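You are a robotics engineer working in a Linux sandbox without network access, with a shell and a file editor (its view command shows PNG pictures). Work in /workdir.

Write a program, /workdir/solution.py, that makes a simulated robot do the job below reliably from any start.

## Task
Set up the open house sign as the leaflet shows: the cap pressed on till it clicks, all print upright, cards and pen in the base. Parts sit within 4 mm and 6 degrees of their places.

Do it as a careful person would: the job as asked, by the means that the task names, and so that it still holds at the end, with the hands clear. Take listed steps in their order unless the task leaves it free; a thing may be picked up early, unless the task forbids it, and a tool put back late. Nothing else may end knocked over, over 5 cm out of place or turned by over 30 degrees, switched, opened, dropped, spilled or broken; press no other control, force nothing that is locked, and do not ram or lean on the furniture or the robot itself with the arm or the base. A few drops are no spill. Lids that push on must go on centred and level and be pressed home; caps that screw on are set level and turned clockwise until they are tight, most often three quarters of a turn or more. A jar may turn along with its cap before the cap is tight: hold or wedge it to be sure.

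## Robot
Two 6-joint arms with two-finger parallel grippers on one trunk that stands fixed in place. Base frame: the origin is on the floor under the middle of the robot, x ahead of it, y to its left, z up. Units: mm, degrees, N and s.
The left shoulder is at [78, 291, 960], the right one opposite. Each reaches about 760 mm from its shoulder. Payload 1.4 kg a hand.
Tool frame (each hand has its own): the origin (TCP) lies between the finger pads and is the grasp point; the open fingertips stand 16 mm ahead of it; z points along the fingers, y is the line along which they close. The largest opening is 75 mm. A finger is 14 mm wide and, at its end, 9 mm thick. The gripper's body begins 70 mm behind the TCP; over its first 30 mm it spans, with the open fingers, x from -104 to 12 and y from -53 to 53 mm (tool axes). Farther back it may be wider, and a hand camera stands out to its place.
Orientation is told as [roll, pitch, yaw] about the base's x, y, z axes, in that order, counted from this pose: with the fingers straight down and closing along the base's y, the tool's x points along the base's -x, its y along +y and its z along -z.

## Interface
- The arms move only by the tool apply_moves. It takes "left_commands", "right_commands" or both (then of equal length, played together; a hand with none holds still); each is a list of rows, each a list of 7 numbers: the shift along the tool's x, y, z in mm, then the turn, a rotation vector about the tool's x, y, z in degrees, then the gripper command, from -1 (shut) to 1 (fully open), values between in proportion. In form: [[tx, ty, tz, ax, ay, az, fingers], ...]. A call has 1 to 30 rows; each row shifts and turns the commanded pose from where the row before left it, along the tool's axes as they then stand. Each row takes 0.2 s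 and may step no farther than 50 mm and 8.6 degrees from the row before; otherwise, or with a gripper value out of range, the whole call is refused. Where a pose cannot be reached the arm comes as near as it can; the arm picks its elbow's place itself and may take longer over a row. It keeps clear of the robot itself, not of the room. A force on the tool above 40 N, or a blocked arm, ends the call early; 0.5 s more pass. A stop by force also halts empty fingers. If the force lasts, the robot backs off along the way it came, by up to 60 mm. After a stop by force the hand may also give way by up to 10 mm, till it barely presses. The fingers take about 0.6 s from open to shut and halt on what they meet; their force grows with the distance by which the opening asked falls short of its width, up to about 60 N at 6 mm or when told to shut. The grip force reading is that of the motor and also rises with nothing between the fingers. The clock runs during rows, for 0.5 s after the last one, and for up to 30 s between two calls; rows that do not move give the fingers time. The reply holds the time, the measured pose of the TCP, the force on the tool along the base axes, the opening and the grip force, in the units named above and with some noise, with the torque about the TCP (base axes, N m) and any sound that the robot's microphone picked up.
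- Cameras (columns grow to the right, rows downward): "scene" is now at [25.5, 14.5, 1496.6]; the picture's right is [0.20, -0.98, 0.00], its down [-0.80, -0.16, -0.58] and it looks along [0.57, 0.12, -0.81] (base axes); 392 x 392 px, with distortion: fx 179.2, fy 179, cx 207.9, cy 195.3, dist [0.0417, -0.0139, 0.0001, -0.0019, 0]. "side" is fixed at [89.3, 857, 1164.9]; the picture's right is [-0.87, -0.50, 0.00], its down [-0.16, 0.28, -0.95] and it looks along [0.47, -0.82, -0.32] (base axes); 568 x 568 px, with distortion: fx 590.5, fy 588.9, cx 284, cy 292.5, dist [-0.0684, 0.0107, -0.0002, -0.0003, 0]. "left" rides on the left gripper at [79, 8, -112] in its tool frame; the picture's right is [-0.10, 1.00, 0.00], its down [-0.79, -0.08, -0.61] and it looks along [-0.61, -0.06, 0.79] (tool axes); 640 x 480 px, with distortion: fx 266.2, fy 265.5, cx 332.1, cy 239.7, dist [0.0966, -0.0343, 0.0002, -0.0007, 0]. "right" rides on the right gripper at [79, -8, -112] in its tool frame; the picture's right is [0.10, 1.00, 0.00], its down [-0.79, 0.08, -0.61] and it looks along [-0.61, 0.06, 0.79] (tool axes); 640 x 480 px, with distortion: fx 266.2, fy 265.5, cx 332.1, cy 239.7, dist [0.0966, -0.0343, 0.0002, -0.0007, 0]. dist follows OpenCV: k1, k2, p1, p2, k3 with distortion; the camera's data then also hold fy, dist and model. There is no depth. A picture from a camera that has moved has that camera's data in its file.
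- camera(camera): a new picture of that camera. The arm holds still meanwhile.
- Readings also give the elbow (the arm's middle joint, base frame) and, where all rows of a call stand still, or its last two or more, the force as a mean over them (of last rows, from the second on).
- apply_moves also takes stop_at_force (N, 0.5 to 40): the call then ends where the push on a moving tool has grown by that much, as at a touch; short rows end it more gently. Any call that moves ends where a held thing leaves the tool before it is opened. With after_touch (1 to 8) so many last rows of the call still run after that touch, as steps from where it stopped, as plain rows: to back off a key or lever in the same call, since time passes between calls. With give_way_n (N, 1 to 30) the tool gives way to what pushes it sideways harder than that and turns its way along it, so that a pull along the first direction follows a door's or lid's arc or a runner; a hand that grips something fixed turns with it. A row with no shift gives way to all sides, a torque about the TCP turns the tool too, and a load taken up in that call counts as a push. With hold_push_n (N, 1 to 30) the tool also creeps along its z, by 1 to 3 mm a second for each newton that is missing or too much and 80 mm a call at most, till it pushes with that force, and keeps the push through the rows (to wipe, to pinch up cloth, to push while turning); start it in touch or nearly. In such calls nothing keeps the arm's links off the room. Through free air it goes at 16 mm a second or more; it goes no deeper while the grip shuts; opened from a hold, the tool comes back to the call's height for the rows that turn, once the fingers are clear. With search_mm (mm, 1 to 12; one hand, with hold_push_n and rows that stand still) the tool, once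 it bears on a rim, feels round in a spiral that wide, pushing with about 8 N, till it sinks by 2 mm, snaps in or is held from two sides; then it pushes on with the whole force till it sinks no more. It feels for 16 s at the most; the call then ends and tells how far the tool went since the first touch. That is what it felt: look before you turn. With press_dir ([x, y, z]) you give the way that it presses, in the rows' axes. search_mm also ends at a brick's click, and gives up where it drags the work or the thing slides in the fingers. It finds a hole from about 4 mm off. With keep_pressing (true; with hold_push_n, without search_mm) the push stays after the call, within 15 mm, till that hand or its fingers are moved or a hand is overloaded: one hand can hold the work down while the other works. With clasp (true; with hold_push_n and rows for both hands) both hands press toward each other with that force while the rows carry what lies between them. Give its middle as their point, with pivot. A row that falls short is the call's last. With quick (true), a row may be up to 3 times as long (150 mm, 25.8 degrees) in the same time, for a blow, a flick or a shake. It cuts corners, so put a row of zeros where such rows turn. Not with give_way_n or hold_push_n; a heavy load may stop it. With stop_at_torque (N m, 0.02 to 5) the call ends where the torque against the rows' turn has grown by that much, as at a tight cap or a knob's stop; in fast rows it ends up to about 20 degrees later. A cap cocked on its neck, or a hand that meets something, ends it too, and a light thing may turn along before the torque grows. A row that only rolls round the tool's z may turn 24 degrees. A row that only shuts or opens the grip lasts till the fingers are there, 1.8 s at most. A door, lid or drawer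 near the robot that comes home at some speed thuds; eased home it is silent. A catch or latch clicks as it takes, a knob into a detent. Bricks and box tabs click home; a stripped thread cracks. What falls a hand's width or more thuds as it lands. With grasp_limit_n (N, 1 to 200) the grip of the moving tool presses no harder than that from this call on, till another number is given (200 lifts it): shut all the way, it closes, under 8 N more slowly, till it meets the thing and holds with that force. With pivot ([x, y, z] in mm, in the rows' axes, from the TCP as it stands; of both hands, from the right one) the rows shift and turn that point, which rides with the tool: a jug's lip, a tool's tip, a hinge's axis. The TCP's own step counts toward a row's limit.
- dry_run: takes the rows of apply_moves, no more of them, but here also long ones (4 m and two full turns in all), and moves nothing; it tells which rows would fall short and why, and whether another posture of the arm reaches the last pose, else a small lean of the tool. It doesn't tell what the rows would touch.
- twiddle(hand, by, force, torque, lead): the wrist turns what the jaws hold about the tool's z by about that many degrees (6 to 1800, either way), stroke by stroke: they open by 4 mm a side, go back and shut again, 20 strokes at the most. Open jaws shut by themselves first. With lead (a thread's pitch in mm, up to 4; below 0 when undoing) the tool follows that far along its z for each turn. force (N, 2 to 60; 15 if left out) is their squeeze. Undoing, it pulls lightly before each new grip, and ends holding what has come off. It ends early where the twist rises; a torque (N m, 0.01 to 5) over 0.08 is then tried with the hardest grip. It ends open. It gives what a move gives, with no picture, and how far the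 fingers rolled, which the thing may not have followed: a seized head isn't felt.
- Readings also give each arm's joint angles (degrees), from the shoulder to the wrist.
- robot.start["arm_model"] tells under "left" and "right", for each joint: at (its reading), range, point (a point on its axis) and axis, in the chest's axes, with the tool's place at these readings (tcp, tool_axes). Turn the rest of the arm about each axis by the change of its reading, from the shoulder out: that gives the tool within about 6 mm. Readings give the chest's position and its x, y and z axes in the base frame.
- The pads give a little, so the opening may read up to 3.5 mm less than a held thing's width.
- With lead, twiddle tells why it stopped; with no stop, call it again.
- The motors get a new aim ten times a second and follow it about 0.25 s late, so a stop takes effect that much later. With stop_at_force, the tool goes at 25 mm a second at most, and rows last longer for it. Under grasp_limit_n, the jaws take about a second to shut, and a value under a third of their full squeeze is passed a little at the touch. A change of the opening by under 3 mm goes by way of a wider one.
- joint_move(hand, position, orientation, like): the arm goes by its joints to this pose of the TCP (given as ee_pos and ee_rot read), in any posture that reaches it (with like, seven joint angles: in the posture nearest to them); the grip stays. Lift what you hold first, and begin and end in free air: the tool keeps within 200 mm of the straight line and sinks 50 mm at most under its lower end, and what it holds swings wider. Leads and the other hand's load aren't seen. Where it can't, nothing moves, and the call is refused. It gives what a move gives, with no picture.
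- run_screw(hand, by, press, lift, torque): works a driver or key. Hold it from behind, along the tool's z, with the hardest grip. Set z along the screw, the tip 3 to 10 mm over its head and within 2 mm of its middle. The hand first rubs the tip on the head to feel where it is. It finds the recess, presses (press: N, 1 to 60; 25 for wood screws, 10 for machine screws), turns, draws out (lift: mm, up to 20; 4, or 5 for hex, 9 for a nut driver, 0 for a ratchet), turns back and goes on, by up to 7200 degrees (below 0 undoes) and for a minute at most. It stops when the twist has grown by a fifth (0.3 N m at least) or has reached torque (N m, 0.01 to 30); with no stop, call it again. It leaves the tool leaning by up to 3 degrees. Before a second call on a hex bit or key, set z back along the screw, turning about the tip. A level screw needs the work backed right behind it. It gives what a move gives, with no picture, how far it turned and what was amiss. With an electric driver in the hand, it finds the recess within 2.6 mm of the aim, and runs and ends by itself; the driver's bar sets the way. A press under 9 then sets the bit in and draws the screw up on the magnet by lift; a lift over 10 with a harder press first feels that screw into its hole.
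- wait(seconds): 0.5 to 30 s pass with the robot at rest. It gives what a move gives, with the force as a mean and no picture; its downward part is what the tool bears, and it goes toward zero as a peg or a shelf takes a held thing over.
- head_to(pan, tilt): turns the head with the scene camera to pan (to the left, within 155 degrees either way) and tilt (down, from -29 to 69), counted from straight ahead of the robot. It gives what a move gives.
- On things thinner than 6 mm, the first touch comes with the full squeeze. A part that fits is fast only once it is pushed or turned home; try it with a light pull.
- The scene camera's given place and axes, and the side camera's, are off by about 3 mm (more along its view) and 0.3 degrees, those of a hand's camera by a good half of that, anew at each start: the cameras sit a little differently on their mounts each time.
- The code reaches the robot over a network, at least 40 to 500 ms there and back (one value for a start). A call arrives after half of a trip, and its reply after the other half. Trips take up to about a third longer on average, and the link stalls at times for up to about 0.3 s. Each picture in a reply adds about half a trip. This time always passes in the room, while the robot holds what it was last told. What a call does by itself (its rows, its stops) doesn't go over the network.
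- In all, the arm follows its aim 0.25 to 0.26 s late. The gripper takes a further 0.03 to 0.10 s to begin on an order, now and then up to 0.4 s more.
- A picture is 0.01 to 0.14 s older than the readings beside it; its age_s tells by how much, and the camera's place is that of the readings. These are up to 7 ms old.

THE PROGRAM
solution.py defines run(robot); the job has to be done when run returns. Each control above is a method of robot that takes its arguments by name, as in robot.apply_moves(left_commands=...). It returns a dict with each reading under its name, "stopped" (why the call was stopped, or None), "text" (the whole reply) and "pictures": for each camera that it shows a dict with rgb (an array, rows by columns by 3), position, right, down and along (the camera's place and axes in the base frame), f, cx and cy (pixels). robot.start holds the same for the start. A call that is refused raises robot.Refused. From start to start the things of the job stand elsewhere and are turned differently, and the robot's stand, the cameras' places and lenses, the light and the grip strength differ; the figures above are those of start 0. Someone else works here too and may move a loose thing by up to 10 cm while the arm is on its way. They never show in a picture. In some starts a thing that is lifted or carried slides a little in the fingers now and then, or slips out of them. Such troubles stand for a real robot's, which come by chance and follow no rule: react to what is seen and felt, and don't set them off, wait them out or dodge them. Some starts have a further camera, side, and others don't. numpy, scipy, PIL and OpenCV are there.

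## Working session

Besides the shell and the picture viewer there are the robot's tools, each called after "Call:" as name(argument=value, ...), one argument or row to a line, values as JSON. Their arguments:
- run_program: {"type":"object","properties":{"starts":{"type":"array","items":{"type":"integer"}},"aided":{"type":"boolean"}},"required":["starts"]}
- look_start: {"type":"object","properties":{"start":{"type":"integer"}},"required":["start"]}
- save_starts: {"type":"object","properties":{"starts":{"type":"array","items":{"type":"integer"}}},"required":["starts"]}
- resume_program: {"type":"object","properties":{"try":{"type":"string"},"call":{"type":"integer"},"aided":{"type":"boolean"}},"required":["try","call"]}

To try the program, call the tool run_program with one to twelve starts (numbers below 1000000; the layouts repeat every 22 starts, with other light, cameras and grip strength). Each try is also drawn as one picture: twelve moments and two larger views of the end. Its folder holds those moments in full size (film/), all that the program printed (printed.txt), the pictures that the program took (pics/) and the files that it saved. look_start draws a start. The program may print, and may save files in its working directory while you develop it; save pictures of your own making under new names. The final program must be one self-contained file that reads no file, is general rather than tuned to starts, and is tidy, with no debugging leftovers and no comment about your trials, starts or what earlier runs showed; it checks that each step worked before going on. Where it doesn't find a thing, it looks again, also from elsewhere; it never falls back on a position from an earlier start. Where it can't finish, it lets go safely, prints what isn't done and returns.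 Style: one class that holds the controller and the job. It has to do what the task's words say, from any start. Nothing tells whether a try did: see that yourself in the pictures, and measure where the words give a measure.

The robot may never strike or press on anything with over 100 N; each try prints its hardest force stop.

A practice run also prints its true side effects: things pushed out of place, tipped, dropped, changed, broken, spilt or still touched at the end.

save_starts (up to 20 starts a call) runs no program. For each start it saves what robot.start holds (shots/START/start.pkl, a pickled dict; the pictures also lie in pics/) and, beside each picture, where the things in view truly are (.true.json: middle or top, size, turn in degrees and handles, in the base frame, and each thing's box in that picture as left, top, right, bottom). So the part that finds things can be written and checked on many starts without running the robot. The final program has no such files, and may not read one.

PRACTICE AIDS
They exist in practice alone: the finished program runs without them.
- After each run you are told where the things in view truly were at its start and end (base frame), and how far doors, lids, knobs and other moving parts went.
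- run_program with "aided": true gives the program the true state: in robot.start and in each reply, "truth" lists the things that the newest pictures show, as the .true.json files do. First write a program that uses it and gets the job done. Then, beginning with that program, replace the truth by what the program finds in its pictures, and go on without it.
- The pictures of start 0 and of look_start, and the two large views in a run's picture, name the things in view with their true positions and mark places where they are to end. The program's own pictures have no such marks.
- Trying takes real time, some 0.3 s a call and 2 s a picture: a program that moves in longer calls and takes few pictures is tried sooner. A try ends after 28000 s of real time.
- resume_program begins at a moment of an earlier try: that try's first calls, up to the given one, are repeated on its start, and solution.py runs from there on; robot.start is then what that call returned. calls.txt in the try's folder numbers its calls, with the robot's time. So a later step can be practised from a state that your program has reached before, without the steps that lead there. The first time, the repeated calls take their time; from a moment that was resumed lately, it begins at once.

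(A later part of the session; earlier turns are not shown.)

```bash
cd /workdir; cat src/g_work.py
```

```text
    # ------------------------------------------------------------ watching the work

    def lookouts(self, hand, point, offsets, others=None):
        """Of camera poses at these offsets from the point, those in free reach; the fingers leave the point in view."""
        count = len(offsets)
        ray = np.c_[self.rng.uniform((-.5, -.55), (.5, -.1), (count, 2)), np.ones(count)]
        lenses = frame(point + offsets, -offsets, self.rng.normal(size=(count, 3))) @ inverse(frame(0 * Z, ray, X))
        q, room = self.joints_for(hand, lenses @ inverse(self.cameras[hand]['mount']))
        usable = np.flatnonzero(room > 5)[:700]
        usable = usable[self.clearance(hand, q[usable], others) > 28]
        return lenses[usable], q[usable], abs(q[usable] - self.q[hand]) @ SWEEP

    def overlook(self, hand, point, slant):
        """Takes this hand to where it looks down on a point of the table, from so far beside it. Returns whether it did."""
        offsets = slant + self.rng.normal(size=(12000, 3)) * (70, 70, 45) + 350 * Z
        lenses, q, way = self.lookouts(hand, point, offsets)
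        local = carry(inverse(lenses), point)
        cost = (np.linalg.norm(lenses[:, :3, 3] - point - slant - 350 * Z, axis=1) + way / 3
                + 300 * np.linalg.norm(local[:, :2] / local[:, 2:] - (0, -.35), axis=1) + 100 * lenses[:, :3, 1] @ unit(slant))
        return self.go_to_one(hand, q[np.argsort(cost)[:4]])

    def watch(self, hand, name, other, point, others):
        """Takes this free hand to where it best sees how two things lie to each other, clear of the other arm at others."""
        picture, self.opening[hand] = self.cameras[hand], OPEN
        offsets = unit(self.rng.normal(size=(6000, 3))) * np.exp(self.rng.uniform(4.8, 6.1, (6000, 1)))
        offsets[:, 2] = abs(offsets[:, 2])
        lenses, q, way = self.lookouts(hand, point, offsets, others)
        distance = np.linalg.norm(lenses[:, :3, 3] - point, axis=1)
        firmness, found = np.linalg.inv(self.doubt(name, other, point) + 1e-9 * np.eye(6)), []
        for i in np.argsort(distance + .7 * way + self.rng.uniform(0, 160, len(way)))[:60]:
            noise = 0
            for each in (name, other):
                pose, blinds = self.where(each), self.blinds(each, **{hand: lenses[i] @ inverse(picture['mount'])})
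                samples = edge_samples(picture, lenses[i], SHAPES[each], pose, blinds)
                slope = np.einsum('ni,nik->nk', samples.normal, samples.slope) @ adjoint(inverse(pose) @ shift(point))
                noise = noise + np.linalg.inv(slope.T * trust(samples) @ slope + np.diag(spread(30, 30) ** -2))
            found.append((self.vagueness(name, np.linalg.inv(firmness + np.linalg.inv(noise))) * (1 + way[i] / 1000), i))
        self.go_to_one(hand, [q[i] for _, i in sorted(found)[:4]])

    def may_have_slid(self, name, share=1.):
        hand = self.held_by[name]
        angles = (5, 8, 5) if name == 'panel' else (.7, 5, .7)
        self.loosen([name], self.tool(hand) @ shift(8 * Z), spread((3, .2, 3), angles) * share)

    def may_have_moved(self, name, share=1.):
        if name in self.held_by:
            self.may_have_slid(name, share)
        elif name in self.sign:
            self.loosen(self.sign, self.middle('base'), spread((2, 2, .1), (.05, .05, 1)) * share)
            self.may_have_rocked(share)
        else:
            self.loosen([name], self.middle(name), spread((4, 4, .2), (.2, .2, 2)) * share)

    def may_have_rocked(self, share=1.):
        """Each part of the sign has some play in its join, and takes along those that it bears."""
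        for name in self.sign[1:]:
            about = self.where(name) @ shift(JOINS[name].mouth + 12 * Z * (name != 'panel'))
            self.loosen(self.with_borne(name), about, spread(.2, JOINS[name].play) * share)

    # ------------------------------------------------------------ handling

    def grips_it(self, hand, name, grasp):
        """Whether the fingers' opening is that of this grasp."""
        return self.width[hand] > .5 and -4.5 < self.width[hand] - GRASPS[name].width[grasp] < 2.5

    def confirm(self, name, *cameras):
        """Makes sure by sight of where a part is. If it has shifted, it is sought round there; if far, it is given up."""
        before = self.where(name)
        for share in (0, 3):
            self.may_have_moved(name, share)
            qualities = [self.look(camera, name)['quality'][name] for camera in cameras]
            if name not in self.held_by and apart(before, self.where(name), SHAPES[name].centre)[0] > 12:
                self.forget(name)
                break
            if max(qualities) > GOOD_FIT or max(qualities) == 0:
                return
        raise Setback('it is not where it was')

    def take(self, name, hand, grasp):
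        """Grips a part that lies somewhere or is in the other hand, and frees it."""
        grasps, giver = GRASPS[name], self.held_by.get(name)

        def goal(back):
            return self.where(name) @ (grasps.grip if giver else grasps.reach)[grasp] @ shift(-back * Z)

        self.opening[hand] = grasps.opening[grasp]
        self.travel(hand, self.joints_for(hand, goal(40), True)[0])
        self.may_have_moved(name)
        for back in (20, 0):
            self.confirm(name, *filter(None, (hand, giver)))
            self.slide(hand, goal(back), 5)
        self.look(hand, name)
        self.settle(hand, goal(0), 12 * Z, (goal(0), spread(2, 5)), -goal(0)[:3, 2])
        ground = {} if giver or name == 'base' else {'base': self.pose['base']}
        if self.gap(*placed_balls(goal(0), self.opening[hand]), ground) < 3:     # the fingertips feel for what it lies on
            self.slide(hand, shift(-5 * Z) @ self.tool(hand), 2, learn=False)
        elif (inverse(goal(0)) @ self.tool(hand))[2, 3] < -4:
            self.slide(hand, goal(40))
            raise Setback('the fingers do not get round it')
        stood, seen = self.where(name), twist_of(inverse(goal(0)) @ self.tool(hand))
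        self.grip(hand, 0)
        if not self.grips_it(hand, name, grasp):
            self.grip(hand, grasps.opening[grasp])
            self.slide(hand, goal(40))
            raise Setback('the grip missed')
        if giver:
            self.grip(giver, grasps.opening[self.grasp])
        self.grasp = grasp
        self.put(name, inverse(grasps.grip[grasp] @ motion(seen * (1, 0, 1, 0, 1, 0))), spread(.5, 1), hand)
        self.may_have_slid(name, .6)
        if giver:
            self.slide(giver, self.tool(giver) @ shift(-40 * Z))
        else:
            lifted = shift(45 * Z) @ self.tool(hand)
            if name == 'strip' and stood[2, 2] > .9:
                self.draw_out(hand, stood)
            self.slide(hand, lifted, 5)
        self.confirm(name, hand)

    def draw_out(self, hand, stood):
        """Frees the strip from its holder's narrow slot, in which it jams unless it is upright.

        Where the arm cannot hold it so, it draws the holder a little nearer and, failing that, lets the strip lean.
        """
        nearer = unit((SHOULDER[hand] - stood[:3, 3]) * (1, 1, 0))
        in_slot = STANDS['strip'][1]
        more, drags = np.array(list(itertools.product(range(0, 21, 2), range(0, 36, 5))), float).T
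        places = shift(np.outer(drags, nearer)) @ stood
        for lean in (-1.5, -5, 2, -8):
            tools = places @ turn(X, lean + more) @ inverse(self.pose['strip'])
            best = np.minimum(self.joints_for(hand, shift(24 * Z) @ tools)[1], 1).argmax()
            for height in (0, 24):
                with contextlib.suppress(Setback):
                    self.slide(hand, shift(height * Z) @ tools[best], 3, learn=False)
            self.put('holder', places[best] @ in_slot, 0)
            picture = self.look(hand, 'strip')
            fits = [align(picture, self.lens(picture), SHAPES['holder'], pose, np.diag(spread(4, 3) ** 2),
                          self.blinds('holder'), self.rng)
                    for pose in (self.pose['holder'], self.where('strip') @ in_slot)]
            fit = max(fits, key=lambda fit: fit.quality if fit else 0)
            fit and self.note_track('holder', (fit.quality, carry(fit.pose, -28 * Y)[2] - TABLE, lean, more[best], drags[best]))
            if not fit or fit.quality < GOOD_FIT or (fit.pose @ inverse(in_slot))[2, 3] < stood[2, 3] + 10:
                return
        self.slide(hand, tools[best], 3, learn=False)
        self.release('strip', places[best], spread(3, 2))
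        raise Setback('it sticks in its holder')

    def release(self, name, pose, sigma):
        """Opens the fingers and draws them back; the part stays at the pose."""
        hand = self.held_by[name]
        self.grip(hand, GRASPS[name].opening[self.grasp])
        self.put(name, pose, sigma)
        self.slide(hand, self.tool(hand) @ shift(-40 * Z), 5)

    def carry_to(self, name, pose):
        hand = self.held_by[name]
        self.travel(hand, self.joints_for(hand, pose @ inverse(self.pose[name]), True)[0])
        self.may_have_slid(name)
        self.confirm(name, hand)

    def lay(self, name, pose):
        """Sets the held part down on the table."""
        hand = self.held_by[name]
        self.carry_to(name, shift(45 * Z) @ pose)
        self.slide(hand, shift(12 * Z) @ pose @ inverse(self.pose[name]), 4, learn=False)
        with contextlib.suppress(Setback):     # meeting the table may stop the move
            self.slide(hand, shift(-3 * Z) @ pose @ inverse(self.pose[name]), 4, learn=False)
        self.release(name, level(name, self.where(name), pose), spread((3, 3, .2), (.05, .05, 2)))
        self.look(hand, name)

    def drag(self, name, hand, press, way):
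        """Draws a flat part along a way over the table, with two fingertips pressed on it."""
        grip, self.opening[hand] = PRESSES[name].grip[press], PRESSES[name].opening[press]
        self.travel(hand, self.joints_for(hand, shift(30 * Z) @ self.pose[name] @ grip, True)[0])
        self.confirm(name, hand)
        self.slide(hand, self.pose[name] @ grip, 4)
        q = self.joints_for(hand, shift(-4 * Z) @ way @ grip, True)[0]
        path = np.vstack([q[:1]] * 4 + [np.linspace(a, b, 6)[1:] for a, b in zip(q, q[1:])])
        start, end = (way[[0, -1]] @ grip)[:, :3, 3]
        self.drive(hand, path, learn=False, extra=self.force_aim(hand, start, 3 * unit(end - start) - 5 * Z))
        self.put(name, way[-1], spread(8, 4))
        self.slide(hand, shift(60 * Z) @ way[-1] @ grip, 5)
        self.opening[hand] = OPEN
        self.find_again(name, [self.look(hand)] + self.look_over(carry(way[-2], SHAPES[name].centre), [hand]))

    def offset(self, name, pose):
        """Where the part's mouth is, seen from this pose of it in its join: along the way out, and across it."""
        join = JOINS[name]
        miss = carry(inverse(self.where(join.on)) @ self.where(name), join.mouth) - carry(pose, join.mouth)
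        return miss @ join.out, miss - (miss @ join.out) * join.out

    def insert(self, name):
        """Brings the held part over its place, aligns it by sight and pushes it home."""
        hand, join = self.held_by[name], JOINS[name]
        helper = OTHER[hand]
        self.relabel(name, inverse(join.turns[self.joining(name, self.things())[hand][:, self.grasp].argmin()]))

        def pose_at(out):
            return self.where(join.on) @ shift(join.out * out) @ join.let_go

        def tool_at(out):
            return pose_at(out) @ inverse(self.pose[name])

        self.may_have_moved(join.on)
        self.carry_to(name, pose_at(join.depth + 20))
        way = self.joints_for(hand, np.array([tool_at(join.depth + 20), tool_at(0), tool_at(0) @ shift(-40 * Z)]))[0]
        for _ in range(3):
            point = carry(pose_at(join.depth), join.mouth)
            self.watch(helper, name, join.on, point, list(way))
            self.compare(name, helper)
            doubt = self.vagueness(name, self.doubt(name, join.on, point))
            if doubt < 2.5:
                self.slide(hand, tool_at(join.depth + 7), 5)
            if doubt < .65:
                break
        if doubt > 2.5:
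            raise Setback('its place is not to be seen')
        entered = False
        for _ in range(5):
            for _ in range(0 if entered else 3):
                self.compare(name, hand, helper)
                target = self.target(name, join.depth + 3)
                if np.linalg.norm(self.miss(hand, *target[:3])[0]) < 1.2:
                    break
                self.settle(hand, *target)
            self.push_home(name)
            self.may_have_moved(join.on, .5)
            self.may_have_slid(name, .5)
            self.compare(name, hand, helper)
            along, across = self.offset(name, join.let_go)
            in_line = np.linalg.norm(across) < (10 if join.on == 'base' else 4.5)
            if self.clicked or along < join.enough and in_line:
                break
            entered = in_line and along < join.depth - 6 and not entered
            if not entered:
                self.slide(hand, tool_at(join.depth + 7), 4, learn=False)
                self.may_have_moved(join.on, .5)
        else:
            self.slide(hand, tool_at(join.depth + 25), 5)
            raise Setback('it does not go in')
        self.release(name, self.where(join.on) @ join.seat, spread(1.5, 1.5))
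        self.sign.append(name)
        self.may_have_rocked()
        if not any([self.sees(camera, name) for camera in (hand, helper)]):
            self.check(name)

    def compare(self, name, *cameras):
        """Looks at the held part and at its place. If the sign leans, the arm is pushing it, and draws back."""
        hand, join = self.held_by[name], JOINS[name]
        for camera in cameras:
            self.look(camera, join.on, name)
        if self.where(join.on)[2, 2] < np.cos(np.radians(5.5)):
            self.blame[name, hand][self.grasp] += BLAME
            free = self.target(name, join.depth + 20)[0]
            self.accept('base', Record(pose=self.pose['base'], rest=UPRIGHT), [])
            self.slide(hand, free, 4, learn=False)
            self.slide(hand, free @ shift(-30 * Z), 4)
            raise Setback('the sign leans')

    def check(self, name):
        """Makes sure that a part of the sign sits in its place."""
        if not self.shows(name):
            raise Setback('it is not in its place')

    def target(self, name, out):
        """What nudge needs to bring the held part to so far out from where it is let go."""
        join = JOINS[name]
        parent = self.where(join.on)
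        return (parent @ shift(join.out * out) @ join.let_go @ inverse(self.pose[name]), carry(self.pose[name], join.mouth),
                (parent, join.tolerance), parent[:3, :3] @ join.out)

    def push_home(self, name):
        """Goes in step by step; where the part sticks, pushes harder and shakes it."""
        hand, join = self.held_by[name], JOINS[name]
        force, along, self.clicked = -1, self.offset(name, join.let_go)[0], False
        while force <= join.push:
            goal, mouth, (about, sigma), out = self.target(name, max(along - 7, -2))
            if force <= 0:
                urgency = np.r_[1 + 2 * (force + 1) * abs(join.out), 1, 1, 1]
                self.nudge(hand, goal, mouth, (about, sigma / urgency), out)
            else:
                angles = np.arange(20) * np.pi / 4
                circle = np.c_[np.cos(angles), np.sin(angles)] * np.sin(angles / 5)[:, None] * 1.5
                shaken = self.joints_for(hand, shift(circle @ frame(0 * Z, out, X)[:3, :2].T) @ goal, True)[0]
                self.drive(hand, np.vstack([self.line(hand, goal, 2), shaken]), learn=False,
                           extra=self.force_aim(hand, carry(self.tool(hand), mouth), -force * out))
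            self.note_push(name, force)
            before, along = along, self.offset(name, join.let_go)[0]
            stuck = before - along < 3
            if self.clicked or name != 'cap' and along < (join.enough - 1 if stuck else 1):
                break
            force = force + (1 if force < 0 else 2) if stuck else -1

    def note_push(self, name, force):
        pass

    def place_base(self):
        """Sets the base where the arms can build the sign on it."""
        for place in self.better_places():
            if not self.held_by:
                starts, ends = self.starting('base'), self.placing('base', place[None])
                self.take('base', *self.first_move('base', starts, {hand: ends[hand][0] for hand in HANDS})[:2])
            self.lay('base', place)
        if self.held_by:
            self.set_aside('base')

    def bring(self, name):
        """Takes a part to its place in the sign, by as many grasps as it takes."""
        for _ in range(8):
            ends = {hand: cost.min(0) for hand, cost in self.joining(name, self.things(name)).items()}
            try:
                hand, grasp, move = self.first_move(name, self.starting(name), ends)
            except Setback:
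                if name in self.held_by or name not in PRESSES or abs(self.pose[name][2, 1]) < .7:
                    raise
                self.drag(name, *self.best_drag(name, ends))
                continue
            try:
                if name not in self.held_by:
                    self.take(name, hand, grasp)
                elif move is None:
                    return self.insert(name)
                elif move[1] is None:
                    self.lay(name, move[0])
                else:
                    self.carry_to(name, move[0])
                    hand, grasp = OTHER[hand], move[1]
                    self.take(name, hand, grasp)
            except Setback:
                self.blame[name, hand][grasp] += BLAME
                raise
        raise Setback('too many grasps')
```

```bash
cd /workdir; cat dev/dbg.py; ls runs | tail -30; cat tools/s.sh
```

```text
import sys,pickle,time,os
sys.path.insert(0,'/workdir/dev')
from core import *
import core
np.set_printoptions(precision=1,suppress=True,linewidth=200)
NAMES={'sign base':('base',[0,0,19]),'sign post':('post',[0,0,127.5]),'sign arm':('arm',[82.5,-6,23]),'post cap':('cap',[0,0,18]),'sign panel':('panel',[0,0,69]),'open house strip':('strip',[0,0,21]),'business card pack':('cards',[0,0,25.5]),'pen':('pen',[0,0,67])}
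def yaw(M): return np.degrees(np.arctan2(M[1,0],M[0,0]))
def overlay(s,p,lens=None,sc=1):
    im=cv2.resize(p['rgb'][...,::-1],None,fx=sc,fy=sc,interpolation=cv2.INTER_CUBIC).copy()
    lens=s.lens(p) if lens is None else lens
    for n,M in s.things().items():
        if not len(SHAPES[n].edges): continue
        e=edge_samples(p,lens,SHAPES[n],M,s.blinds(n))
        if not len(e.pixels): continue
        o,c=edge_offsets(p,e,1.5)
        for u,g in zip(e.pixels,(c>0)&(abs(o)<.7)):
            x,y=np.rint((u+.5)*sc-.5).astype(int); im[y,x]=(0,255,0) if g else (255,0,255)
            if sc>1: im[y:y+2,x:x+2]=im[y,x]
    return im[::-1,::-1] if p['camera']!='scene' else im
class Link:
    def __init__(s,r,log): s.r=r;s.n=0;s.log=log;s.start=r.start;s.Refused=getattr(r,'Refused',Exception);s.truth={};s.t=0;s.take(r.start)
    def take(s,x):
        for t in x.get('truth') or []:
            if t['name'] in NAMES: s.truth[NAMES[t['name']][0]]=dict(t,n=s.n)
        s.t=x.get('time_s',s.t)
    def __getattr__(s,k):
        f=getattr(s.r,k)
        def g(**kw):
            s.n+=1;x=f(**kw);s.take(x)
            odd=[l for l in x['text'].split('\n') if 'allow a turn' not in l and not l.split(':')[0].startswith(('left_','right_','time_s','chest','head pan','truth','stops so far')) and l.strip()] if k!='camera' else []
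            if odd or x.get('stopped'): s.log('REPLY',k,x.get('stopped'),[l[:200] for l in odd[:3]],x.get('heard'))
            return x
        return g
class Debug(SignSetter):
    def __init__(s,robot):
        s.file=open('log.txt','w');s.t0=time.time();s.cpu=time.process_time();os.makedirs('ov',exist_ok=True);s.robot=None
        super().__init__(Link(robot,s.log))
    def log(s,*a):
        print('[%d]'%(s.robot.n if s.robot else 0),*a,file=s.file,flush=True)
    def snapshot(s): return {k:v for k,v in s.__dict__.items() if k not in('robot','file','t0','cpu','before','cameras')}|{'cameras':{c:{k:(v if k!='rgb' else np.broadcast_to(np.uint8(0),v.shape)[...,:0]) for k,v in p.items() if k not in('light','colour','distance','maps','known','burnt','solids')} for c,p in s.cameras.items()}}
    def save(s,tag): pickle.dump(s.snapshot(),open('state_%s_%d.pkl'%(tag,s.robot.n),'wb'));s.log('SAVED',tag)
    def load(s,path): s.__dict__.update(pickle.load(open(path,'rb')));s.robot.n=int(path[:-4].split('_')[-1]);s.blame={k:v if len(v)==len(GRASPS[k[0]].cost) else 0*GRASPS[k[0]].cost for k,v in s.blame.items()}
    def retrail(s): s.trail={hand: np.array([[0, -.2, -.2, 0, 0, 0]] * 2) for hand in HANDS}
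    def versus(s,n):
        t=s.robot.truth.get(n)
        if not t or n not in s.pose or t['n']<s.robot.n: return ''
        c=[v[1] for v in NAMES.values() if v[0]==n][0];M=s.where(n)
        return str(carry(M,c)-t['centre'])
    def true_rel(s,n):
        T=s.robot.truth
        if n not in T or 'base' not in T: return ''
        B=true_pose(T['base'])[1];c=[v[1] for v in NAMES.values() if v[0]==n][0];M=np.eye(4);k=n
        while k!='base': M=JOINS[k].seat@M;k=JOINS[k].on
        return 'TRUE %s yaw %d tilt %s'%(carry(inverse(B),T[n]['centre'])-carry(M,c),T[n]['yaw']-T['base']['yaw'],T[n]['tilt'])
    def snap(s,camera):
        s.before=pickle.dumps(s.snapshot_light());p=super().snap(camera)
        pickle.dump((s.before,{k:v for k,v in p.items() if k not in('light','colour','distance','rgb','burnt')}),open('ov/%03d.pkl'%s.robot.n,'wb'))
        cv2.imwrite('ov/%03d_raw.png'%s.robot.n,p['rgb'][...,::-1]);return p
    def snapshot_light(s): return {k:v for k,v in s.snapshot().items() if k not in('before','reply')}
    def look(s,camera,*last):
        p=super().look(camera,*last)
        s.log('look',camera,' '.join('%s %.2f%s'%(n,q,s.versus(n)) for n,q in p['quality'].items() if n in last),'~',' '.join('%s %.2f'%(n[:3],q) for n,q in p['quality'].items() if q and n not in last))
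        if len(last)==2 and last[1] in s.held_by:
            j=JOINS[last[1]];a,c=s.offset(last[1],j.let_go);s.log('   offset %.1f'%a,c,np.degrees(twist_of(inverse(s.where(j.on)@j.let_go)@s.where(last[1]))[3:]),'doubt %.2f'%s.vagueness(last[1],s.doubt(last[1],j.on,carry(s.where(last[1]),j.mouth))))
        return p
    def note_find(s,name,c):
        s.log('find',name,' '.join('%.2f%s(%d,%d,%d)'%(x.score,'p'*(x.rest is None),*carry(x.pose,SHAPES[name].centre)[:2],yaw(x.pose)) for x in sorted(c,key=lambda x:-x.score)[:8]))
    def settle(s,hand,goal,point,tol,away):
        n=s.robot.n;super().settle(hand,goal,point,tol,away)
        if s.robot.n>n: s.log('settle',hand,s.robot.n-n,'miss',s.miss(hand,goal,point,tol)[0])
    def note_push(s,name,force):
        h=s.held_by[name];j=JOINS[name];a,c=s.offset(name,j.let_go)
        s.log('push',name,'F',force,'along %.1f'%a,c,np.degrees(twist_of(inverse(s.where(j.on)@j.let_go)@s.where(name))[3:]),'lag',s.lag(h))
    def take(s,name,hand,grasp):
        s.log('TAKE',name,hand,grasp);super().take(name,hand,grasp)
        s.log('in hand',twist_of(inverse(GRASPS[name].grip[grasp])@inverse(s.pose[name]))/spread(1,1),'width',s.width[hand],'lag',s.lag(hand));s.save('took_'+name)
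    def drag(s,name,hand,press,way):
        c=SHAPES[name].centre;s.log('DRAG',name,hand,press,carry(way[0],c),round(yaw(way[0])),'->',carry(way[-1],c),round(yaw(way[-1])));super().drag(name,hand,press,way);s.log('dragged',carry(s.where(name),c),round(yaw(s.where(name))))
    def lay(s,name,pose):
        s.log('LAY',name,pose[:3,3],round(yaw(pose)));super().lay(name,pose)
    def insert(s,name):
        s.log('INSERT',name);super().insert(name);j=JOINS[name]
        s.log('inserted',name,s.true_rel(name),twist_of(inverse(s.where(j.on)@j.seat)@s.where(name))/spread(1,1))
    def watch(s,hand,name,other,point,others):
        super().watch(hand,name,other,point,others);s.log('watch',hand,'from',(s.tool(hand)@s.cameras[hand]['mount'])[:3,3]-point,'doubt %.2f'%s.vagueness(name,s.doubt(name,other,point)))
    def grip(s,hand,opening):
        super().grip(hand,opening);s.log('grip',hand,opening,'->',s.width[hand],s.reply[hand+'_grasp_force'])
    def route(s,hand,goal,over=False):
        t=time.time();w=super().route(hand,goal,over)
        if w is None or time.time()-t>2: s.log('route',hand,over,w and len(w),'%.1fs'%(time.time()-t))
        return w
    def note_setback(s,e):
        import traceback
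        s.log('SETBACK',s.at_hand,e,[f.name for f in traceback.extract_tb(e.__traceback__)][1:]);s.save('setback')
    def note_track(s,n,Q): s.log('tracked',n,' '.join('%.2f'%q for q in Q))
    def find_everything(s):
        super().find_everything();s.log('FOUND',*[n[:3]+s.versus_any(n) for n in GRASPS],np.array(s.clutter).round().tolist());s.save('found')
    def versus_any(s,n):
        t=s.robot.truth.get(n)
        return str((carry(s.where(n),[v[1] for v in NAMES.values() if v[0]==n][0])-t['centre']).round()) if t else ''
    def better_places(s):
        P=super().better_places();s.log('PLACE',s.where('base')[:2,3],round(yaw(s.where('base'))),'%.0f'%s.outlook(s.where('base')),*[x for p in P for x in ('->',p[:2,3],round(yaw(p)),'%.0f'%s.outlook(p))]);return P
    def place_base(s):
        super().place_base();s.log('DONE base');s.save('done_base')
    def bring(s,name):
        super().bring(name);s.log('DONE',name,'real %.0f sim %.0f'%(time.time()-s.t0,s.robot.t));s.save('done_'+name)
    def check(s,name):
        super().check(name);j=JOINS[name];s.log('CHECK',name,s.true_rel(name),twist_of(inverse(s.where(j.on)@j.seat)@s.where(name))/spread(1,1))
    def end(s): s.log('END real %.0f cpu %.0f sim %.0f'%(time.time()-s.t0,time.process_time()-s.cpu,s.robot.t))
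def true_pose(t):
    n,c=NAMES[t['name']];M=turn(Z,float(t['yaw']))@AS_LAID_OUT[n]
    return n,shift(np.r_[(t['centre']-carry(M,c))[:2],TABLE])@M
def place_by_truth(s,truth):
    for t in truth:
        if t['name'] in NAMES:
            n,M=true_pose(t)
            s.put(n,M,spread((8,8,.8),(1.5,1.5,2)) if n in STANDS else spread((8,8,.2),(.05,.05,2)))
            if n in STANDS: s.pose[STANDS[n][0]]=M@STANDS[n][1]
def go_on(s):
    keep=s.take_over;left=[1]
    def skip():
        if left[0]: left[0]-=1
        else: keep()
    s.take_over=skip;s.run()
Debug.go_on=go_on
_snap=Debug.snapshot
Debug.snapshot=lambda s:{k:v for k,v in _snap(s).items() if k!='take_over'}
class Dropper(Debug):
    """lets each listed part fall once: at its first lift, on its first carry or over its place"""
    DROPS=['cap','panel','strip','cards','pen'];PHASES=['lift','carry','insert']
    def due(s,name,phase):
        done=s.__dict__.setdefault('dropped',[]);k=int(s.robot.start['left_ee_pos'][0]*10)
        return name in s.DROPS and name not in done and s.PHASES[(k+s.DROPS.index(name))%len(s.PHASES)]==phase
    def drop(s,name,phase):
        hand=s.held_by[name];s.dropped.append(name);s.mishaps[name]=0
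        s.log('DROP',name,phase,carry(s.where(name),SHAPES[name].centre))
        s.grip(hand,min(s.width[hand]+25,OPEN));s.grip(hand,0);s.take_over()
        raise Setback('the held thing left the tool')
    def take(s,name,hand,grasp):
        super().take(name,hand,grasp)
        if s.due(name,'lift'): s.drop(name,'lift')
    def compare(s,name,*cameras):
        super().compare(name,*cameras)
        if s.due(name,'insert'): s.drop(name,'insert')
    def glide(s,hand,goal):
        name=s.load_of(hand)
        if s.due(name,'carry') and abs(goal-s.q[hand]).max()>12:
            r=np.random.default_rng(s.robot.n)
            super().glide(hand,s.q[hand]+(goal-s.q[hand])*r.uniform(.2,.9));s.drop(name,'carry')
        super().glide(hand,goal)
    def run(s):
        s.take_over();skipped=[];stock=False
        again=s.find_again;s.find_again=lambda n,P:None if n in skipped else again(n,P)
        for attempt in range(40):
            try:
                if stock and s.area is not None: s.take_stock()
                if s.area is None: s.find_everything()
                if s.sign==['base'] and s.held_by.keys()<={'base'}: s.at_hand='base';s.place_base()
                for name in JOINS:
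                    if name not in s.sign and name not in skipped: s.at_hand=name;s.bring(name)
                break
            except (Setback,s.robot.Refused) as e:
                s.note_setback(e);s.mishaps[s.at_hand]+=1;stock=True
                stuck=any(w in str(e) for w in ('no way','not to be found'));s.stuck=s.__dict__.get('stuck',0)+1 if stuck else 0
                if (s.mishaps[s.at_hand]>7 or s.stuck>1) and s.at_hand in s.DROPS:
                    s.log('GIVE UP',s.at_hand);skipped.append(s.at_hand);s.stuck=0
                    if s.at_hand in s.held_by:
                        with contextlib.suppress(Setback,s.robot.Refused): s.set_aside(s.at_hand)
                        s.held_by.pop(s.at_hand,None) and s.pose.pop(s.at_hand)
                    stock=False
                    for h in HANDS:
                        with contextlib.suppress(Setback,s.robot.Refused): s.withdraw(h)
        s.finish()
Debug.snapshot=lambda s:{k:v for k,v in _snap(s).items() if k not in('take_over','find_again')}
def recover(s,until):
    """resume after a setback; stop when the part is in"""
    again=SignSetter.find_again;Debug.find_again=lambda s,n,P:again(s,n,P) if n!='cap' or until=='cap' else None
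    s.unsure=set(HANDS);s.take_over()
    for attempt in range(6):
        try:
            s.take_stock();s.bring(until);return
        except (Setback,s.robot.Refused) as e: s.note_setback(e);s.mishaps[s.at_hand]+=1
Debug.recover=recover
031_start272
031_start274
031_start275
031_start277
032_start276
032_start279
032_start280
032_start282
032_start283
032_start285
033_start280
034_start280
035_start298
035_start301
035_start302
035_start304
035_start305
035_start307
036_start320
036_start323
036_start324
036_start326
036_start327
036_start329
037_start330
037_start332
037_start335
037_start337
037_start339
037_start343
#!/bin/sh
# short summary of runs
for r in "$@"; do echo "== $r"; grep -a "FOUND\|PLACE\|TAKE\|LAY\|SETBACK\|inserted\|CHECK\|REPLY\|END\|Error\|File \|DONE\|DROP\|DRAG\|GIVE" /workdir/runs/$r/log.txt | grep -v "heard: snap" | cut -c1-210 | tail -${N:-60}; done
```

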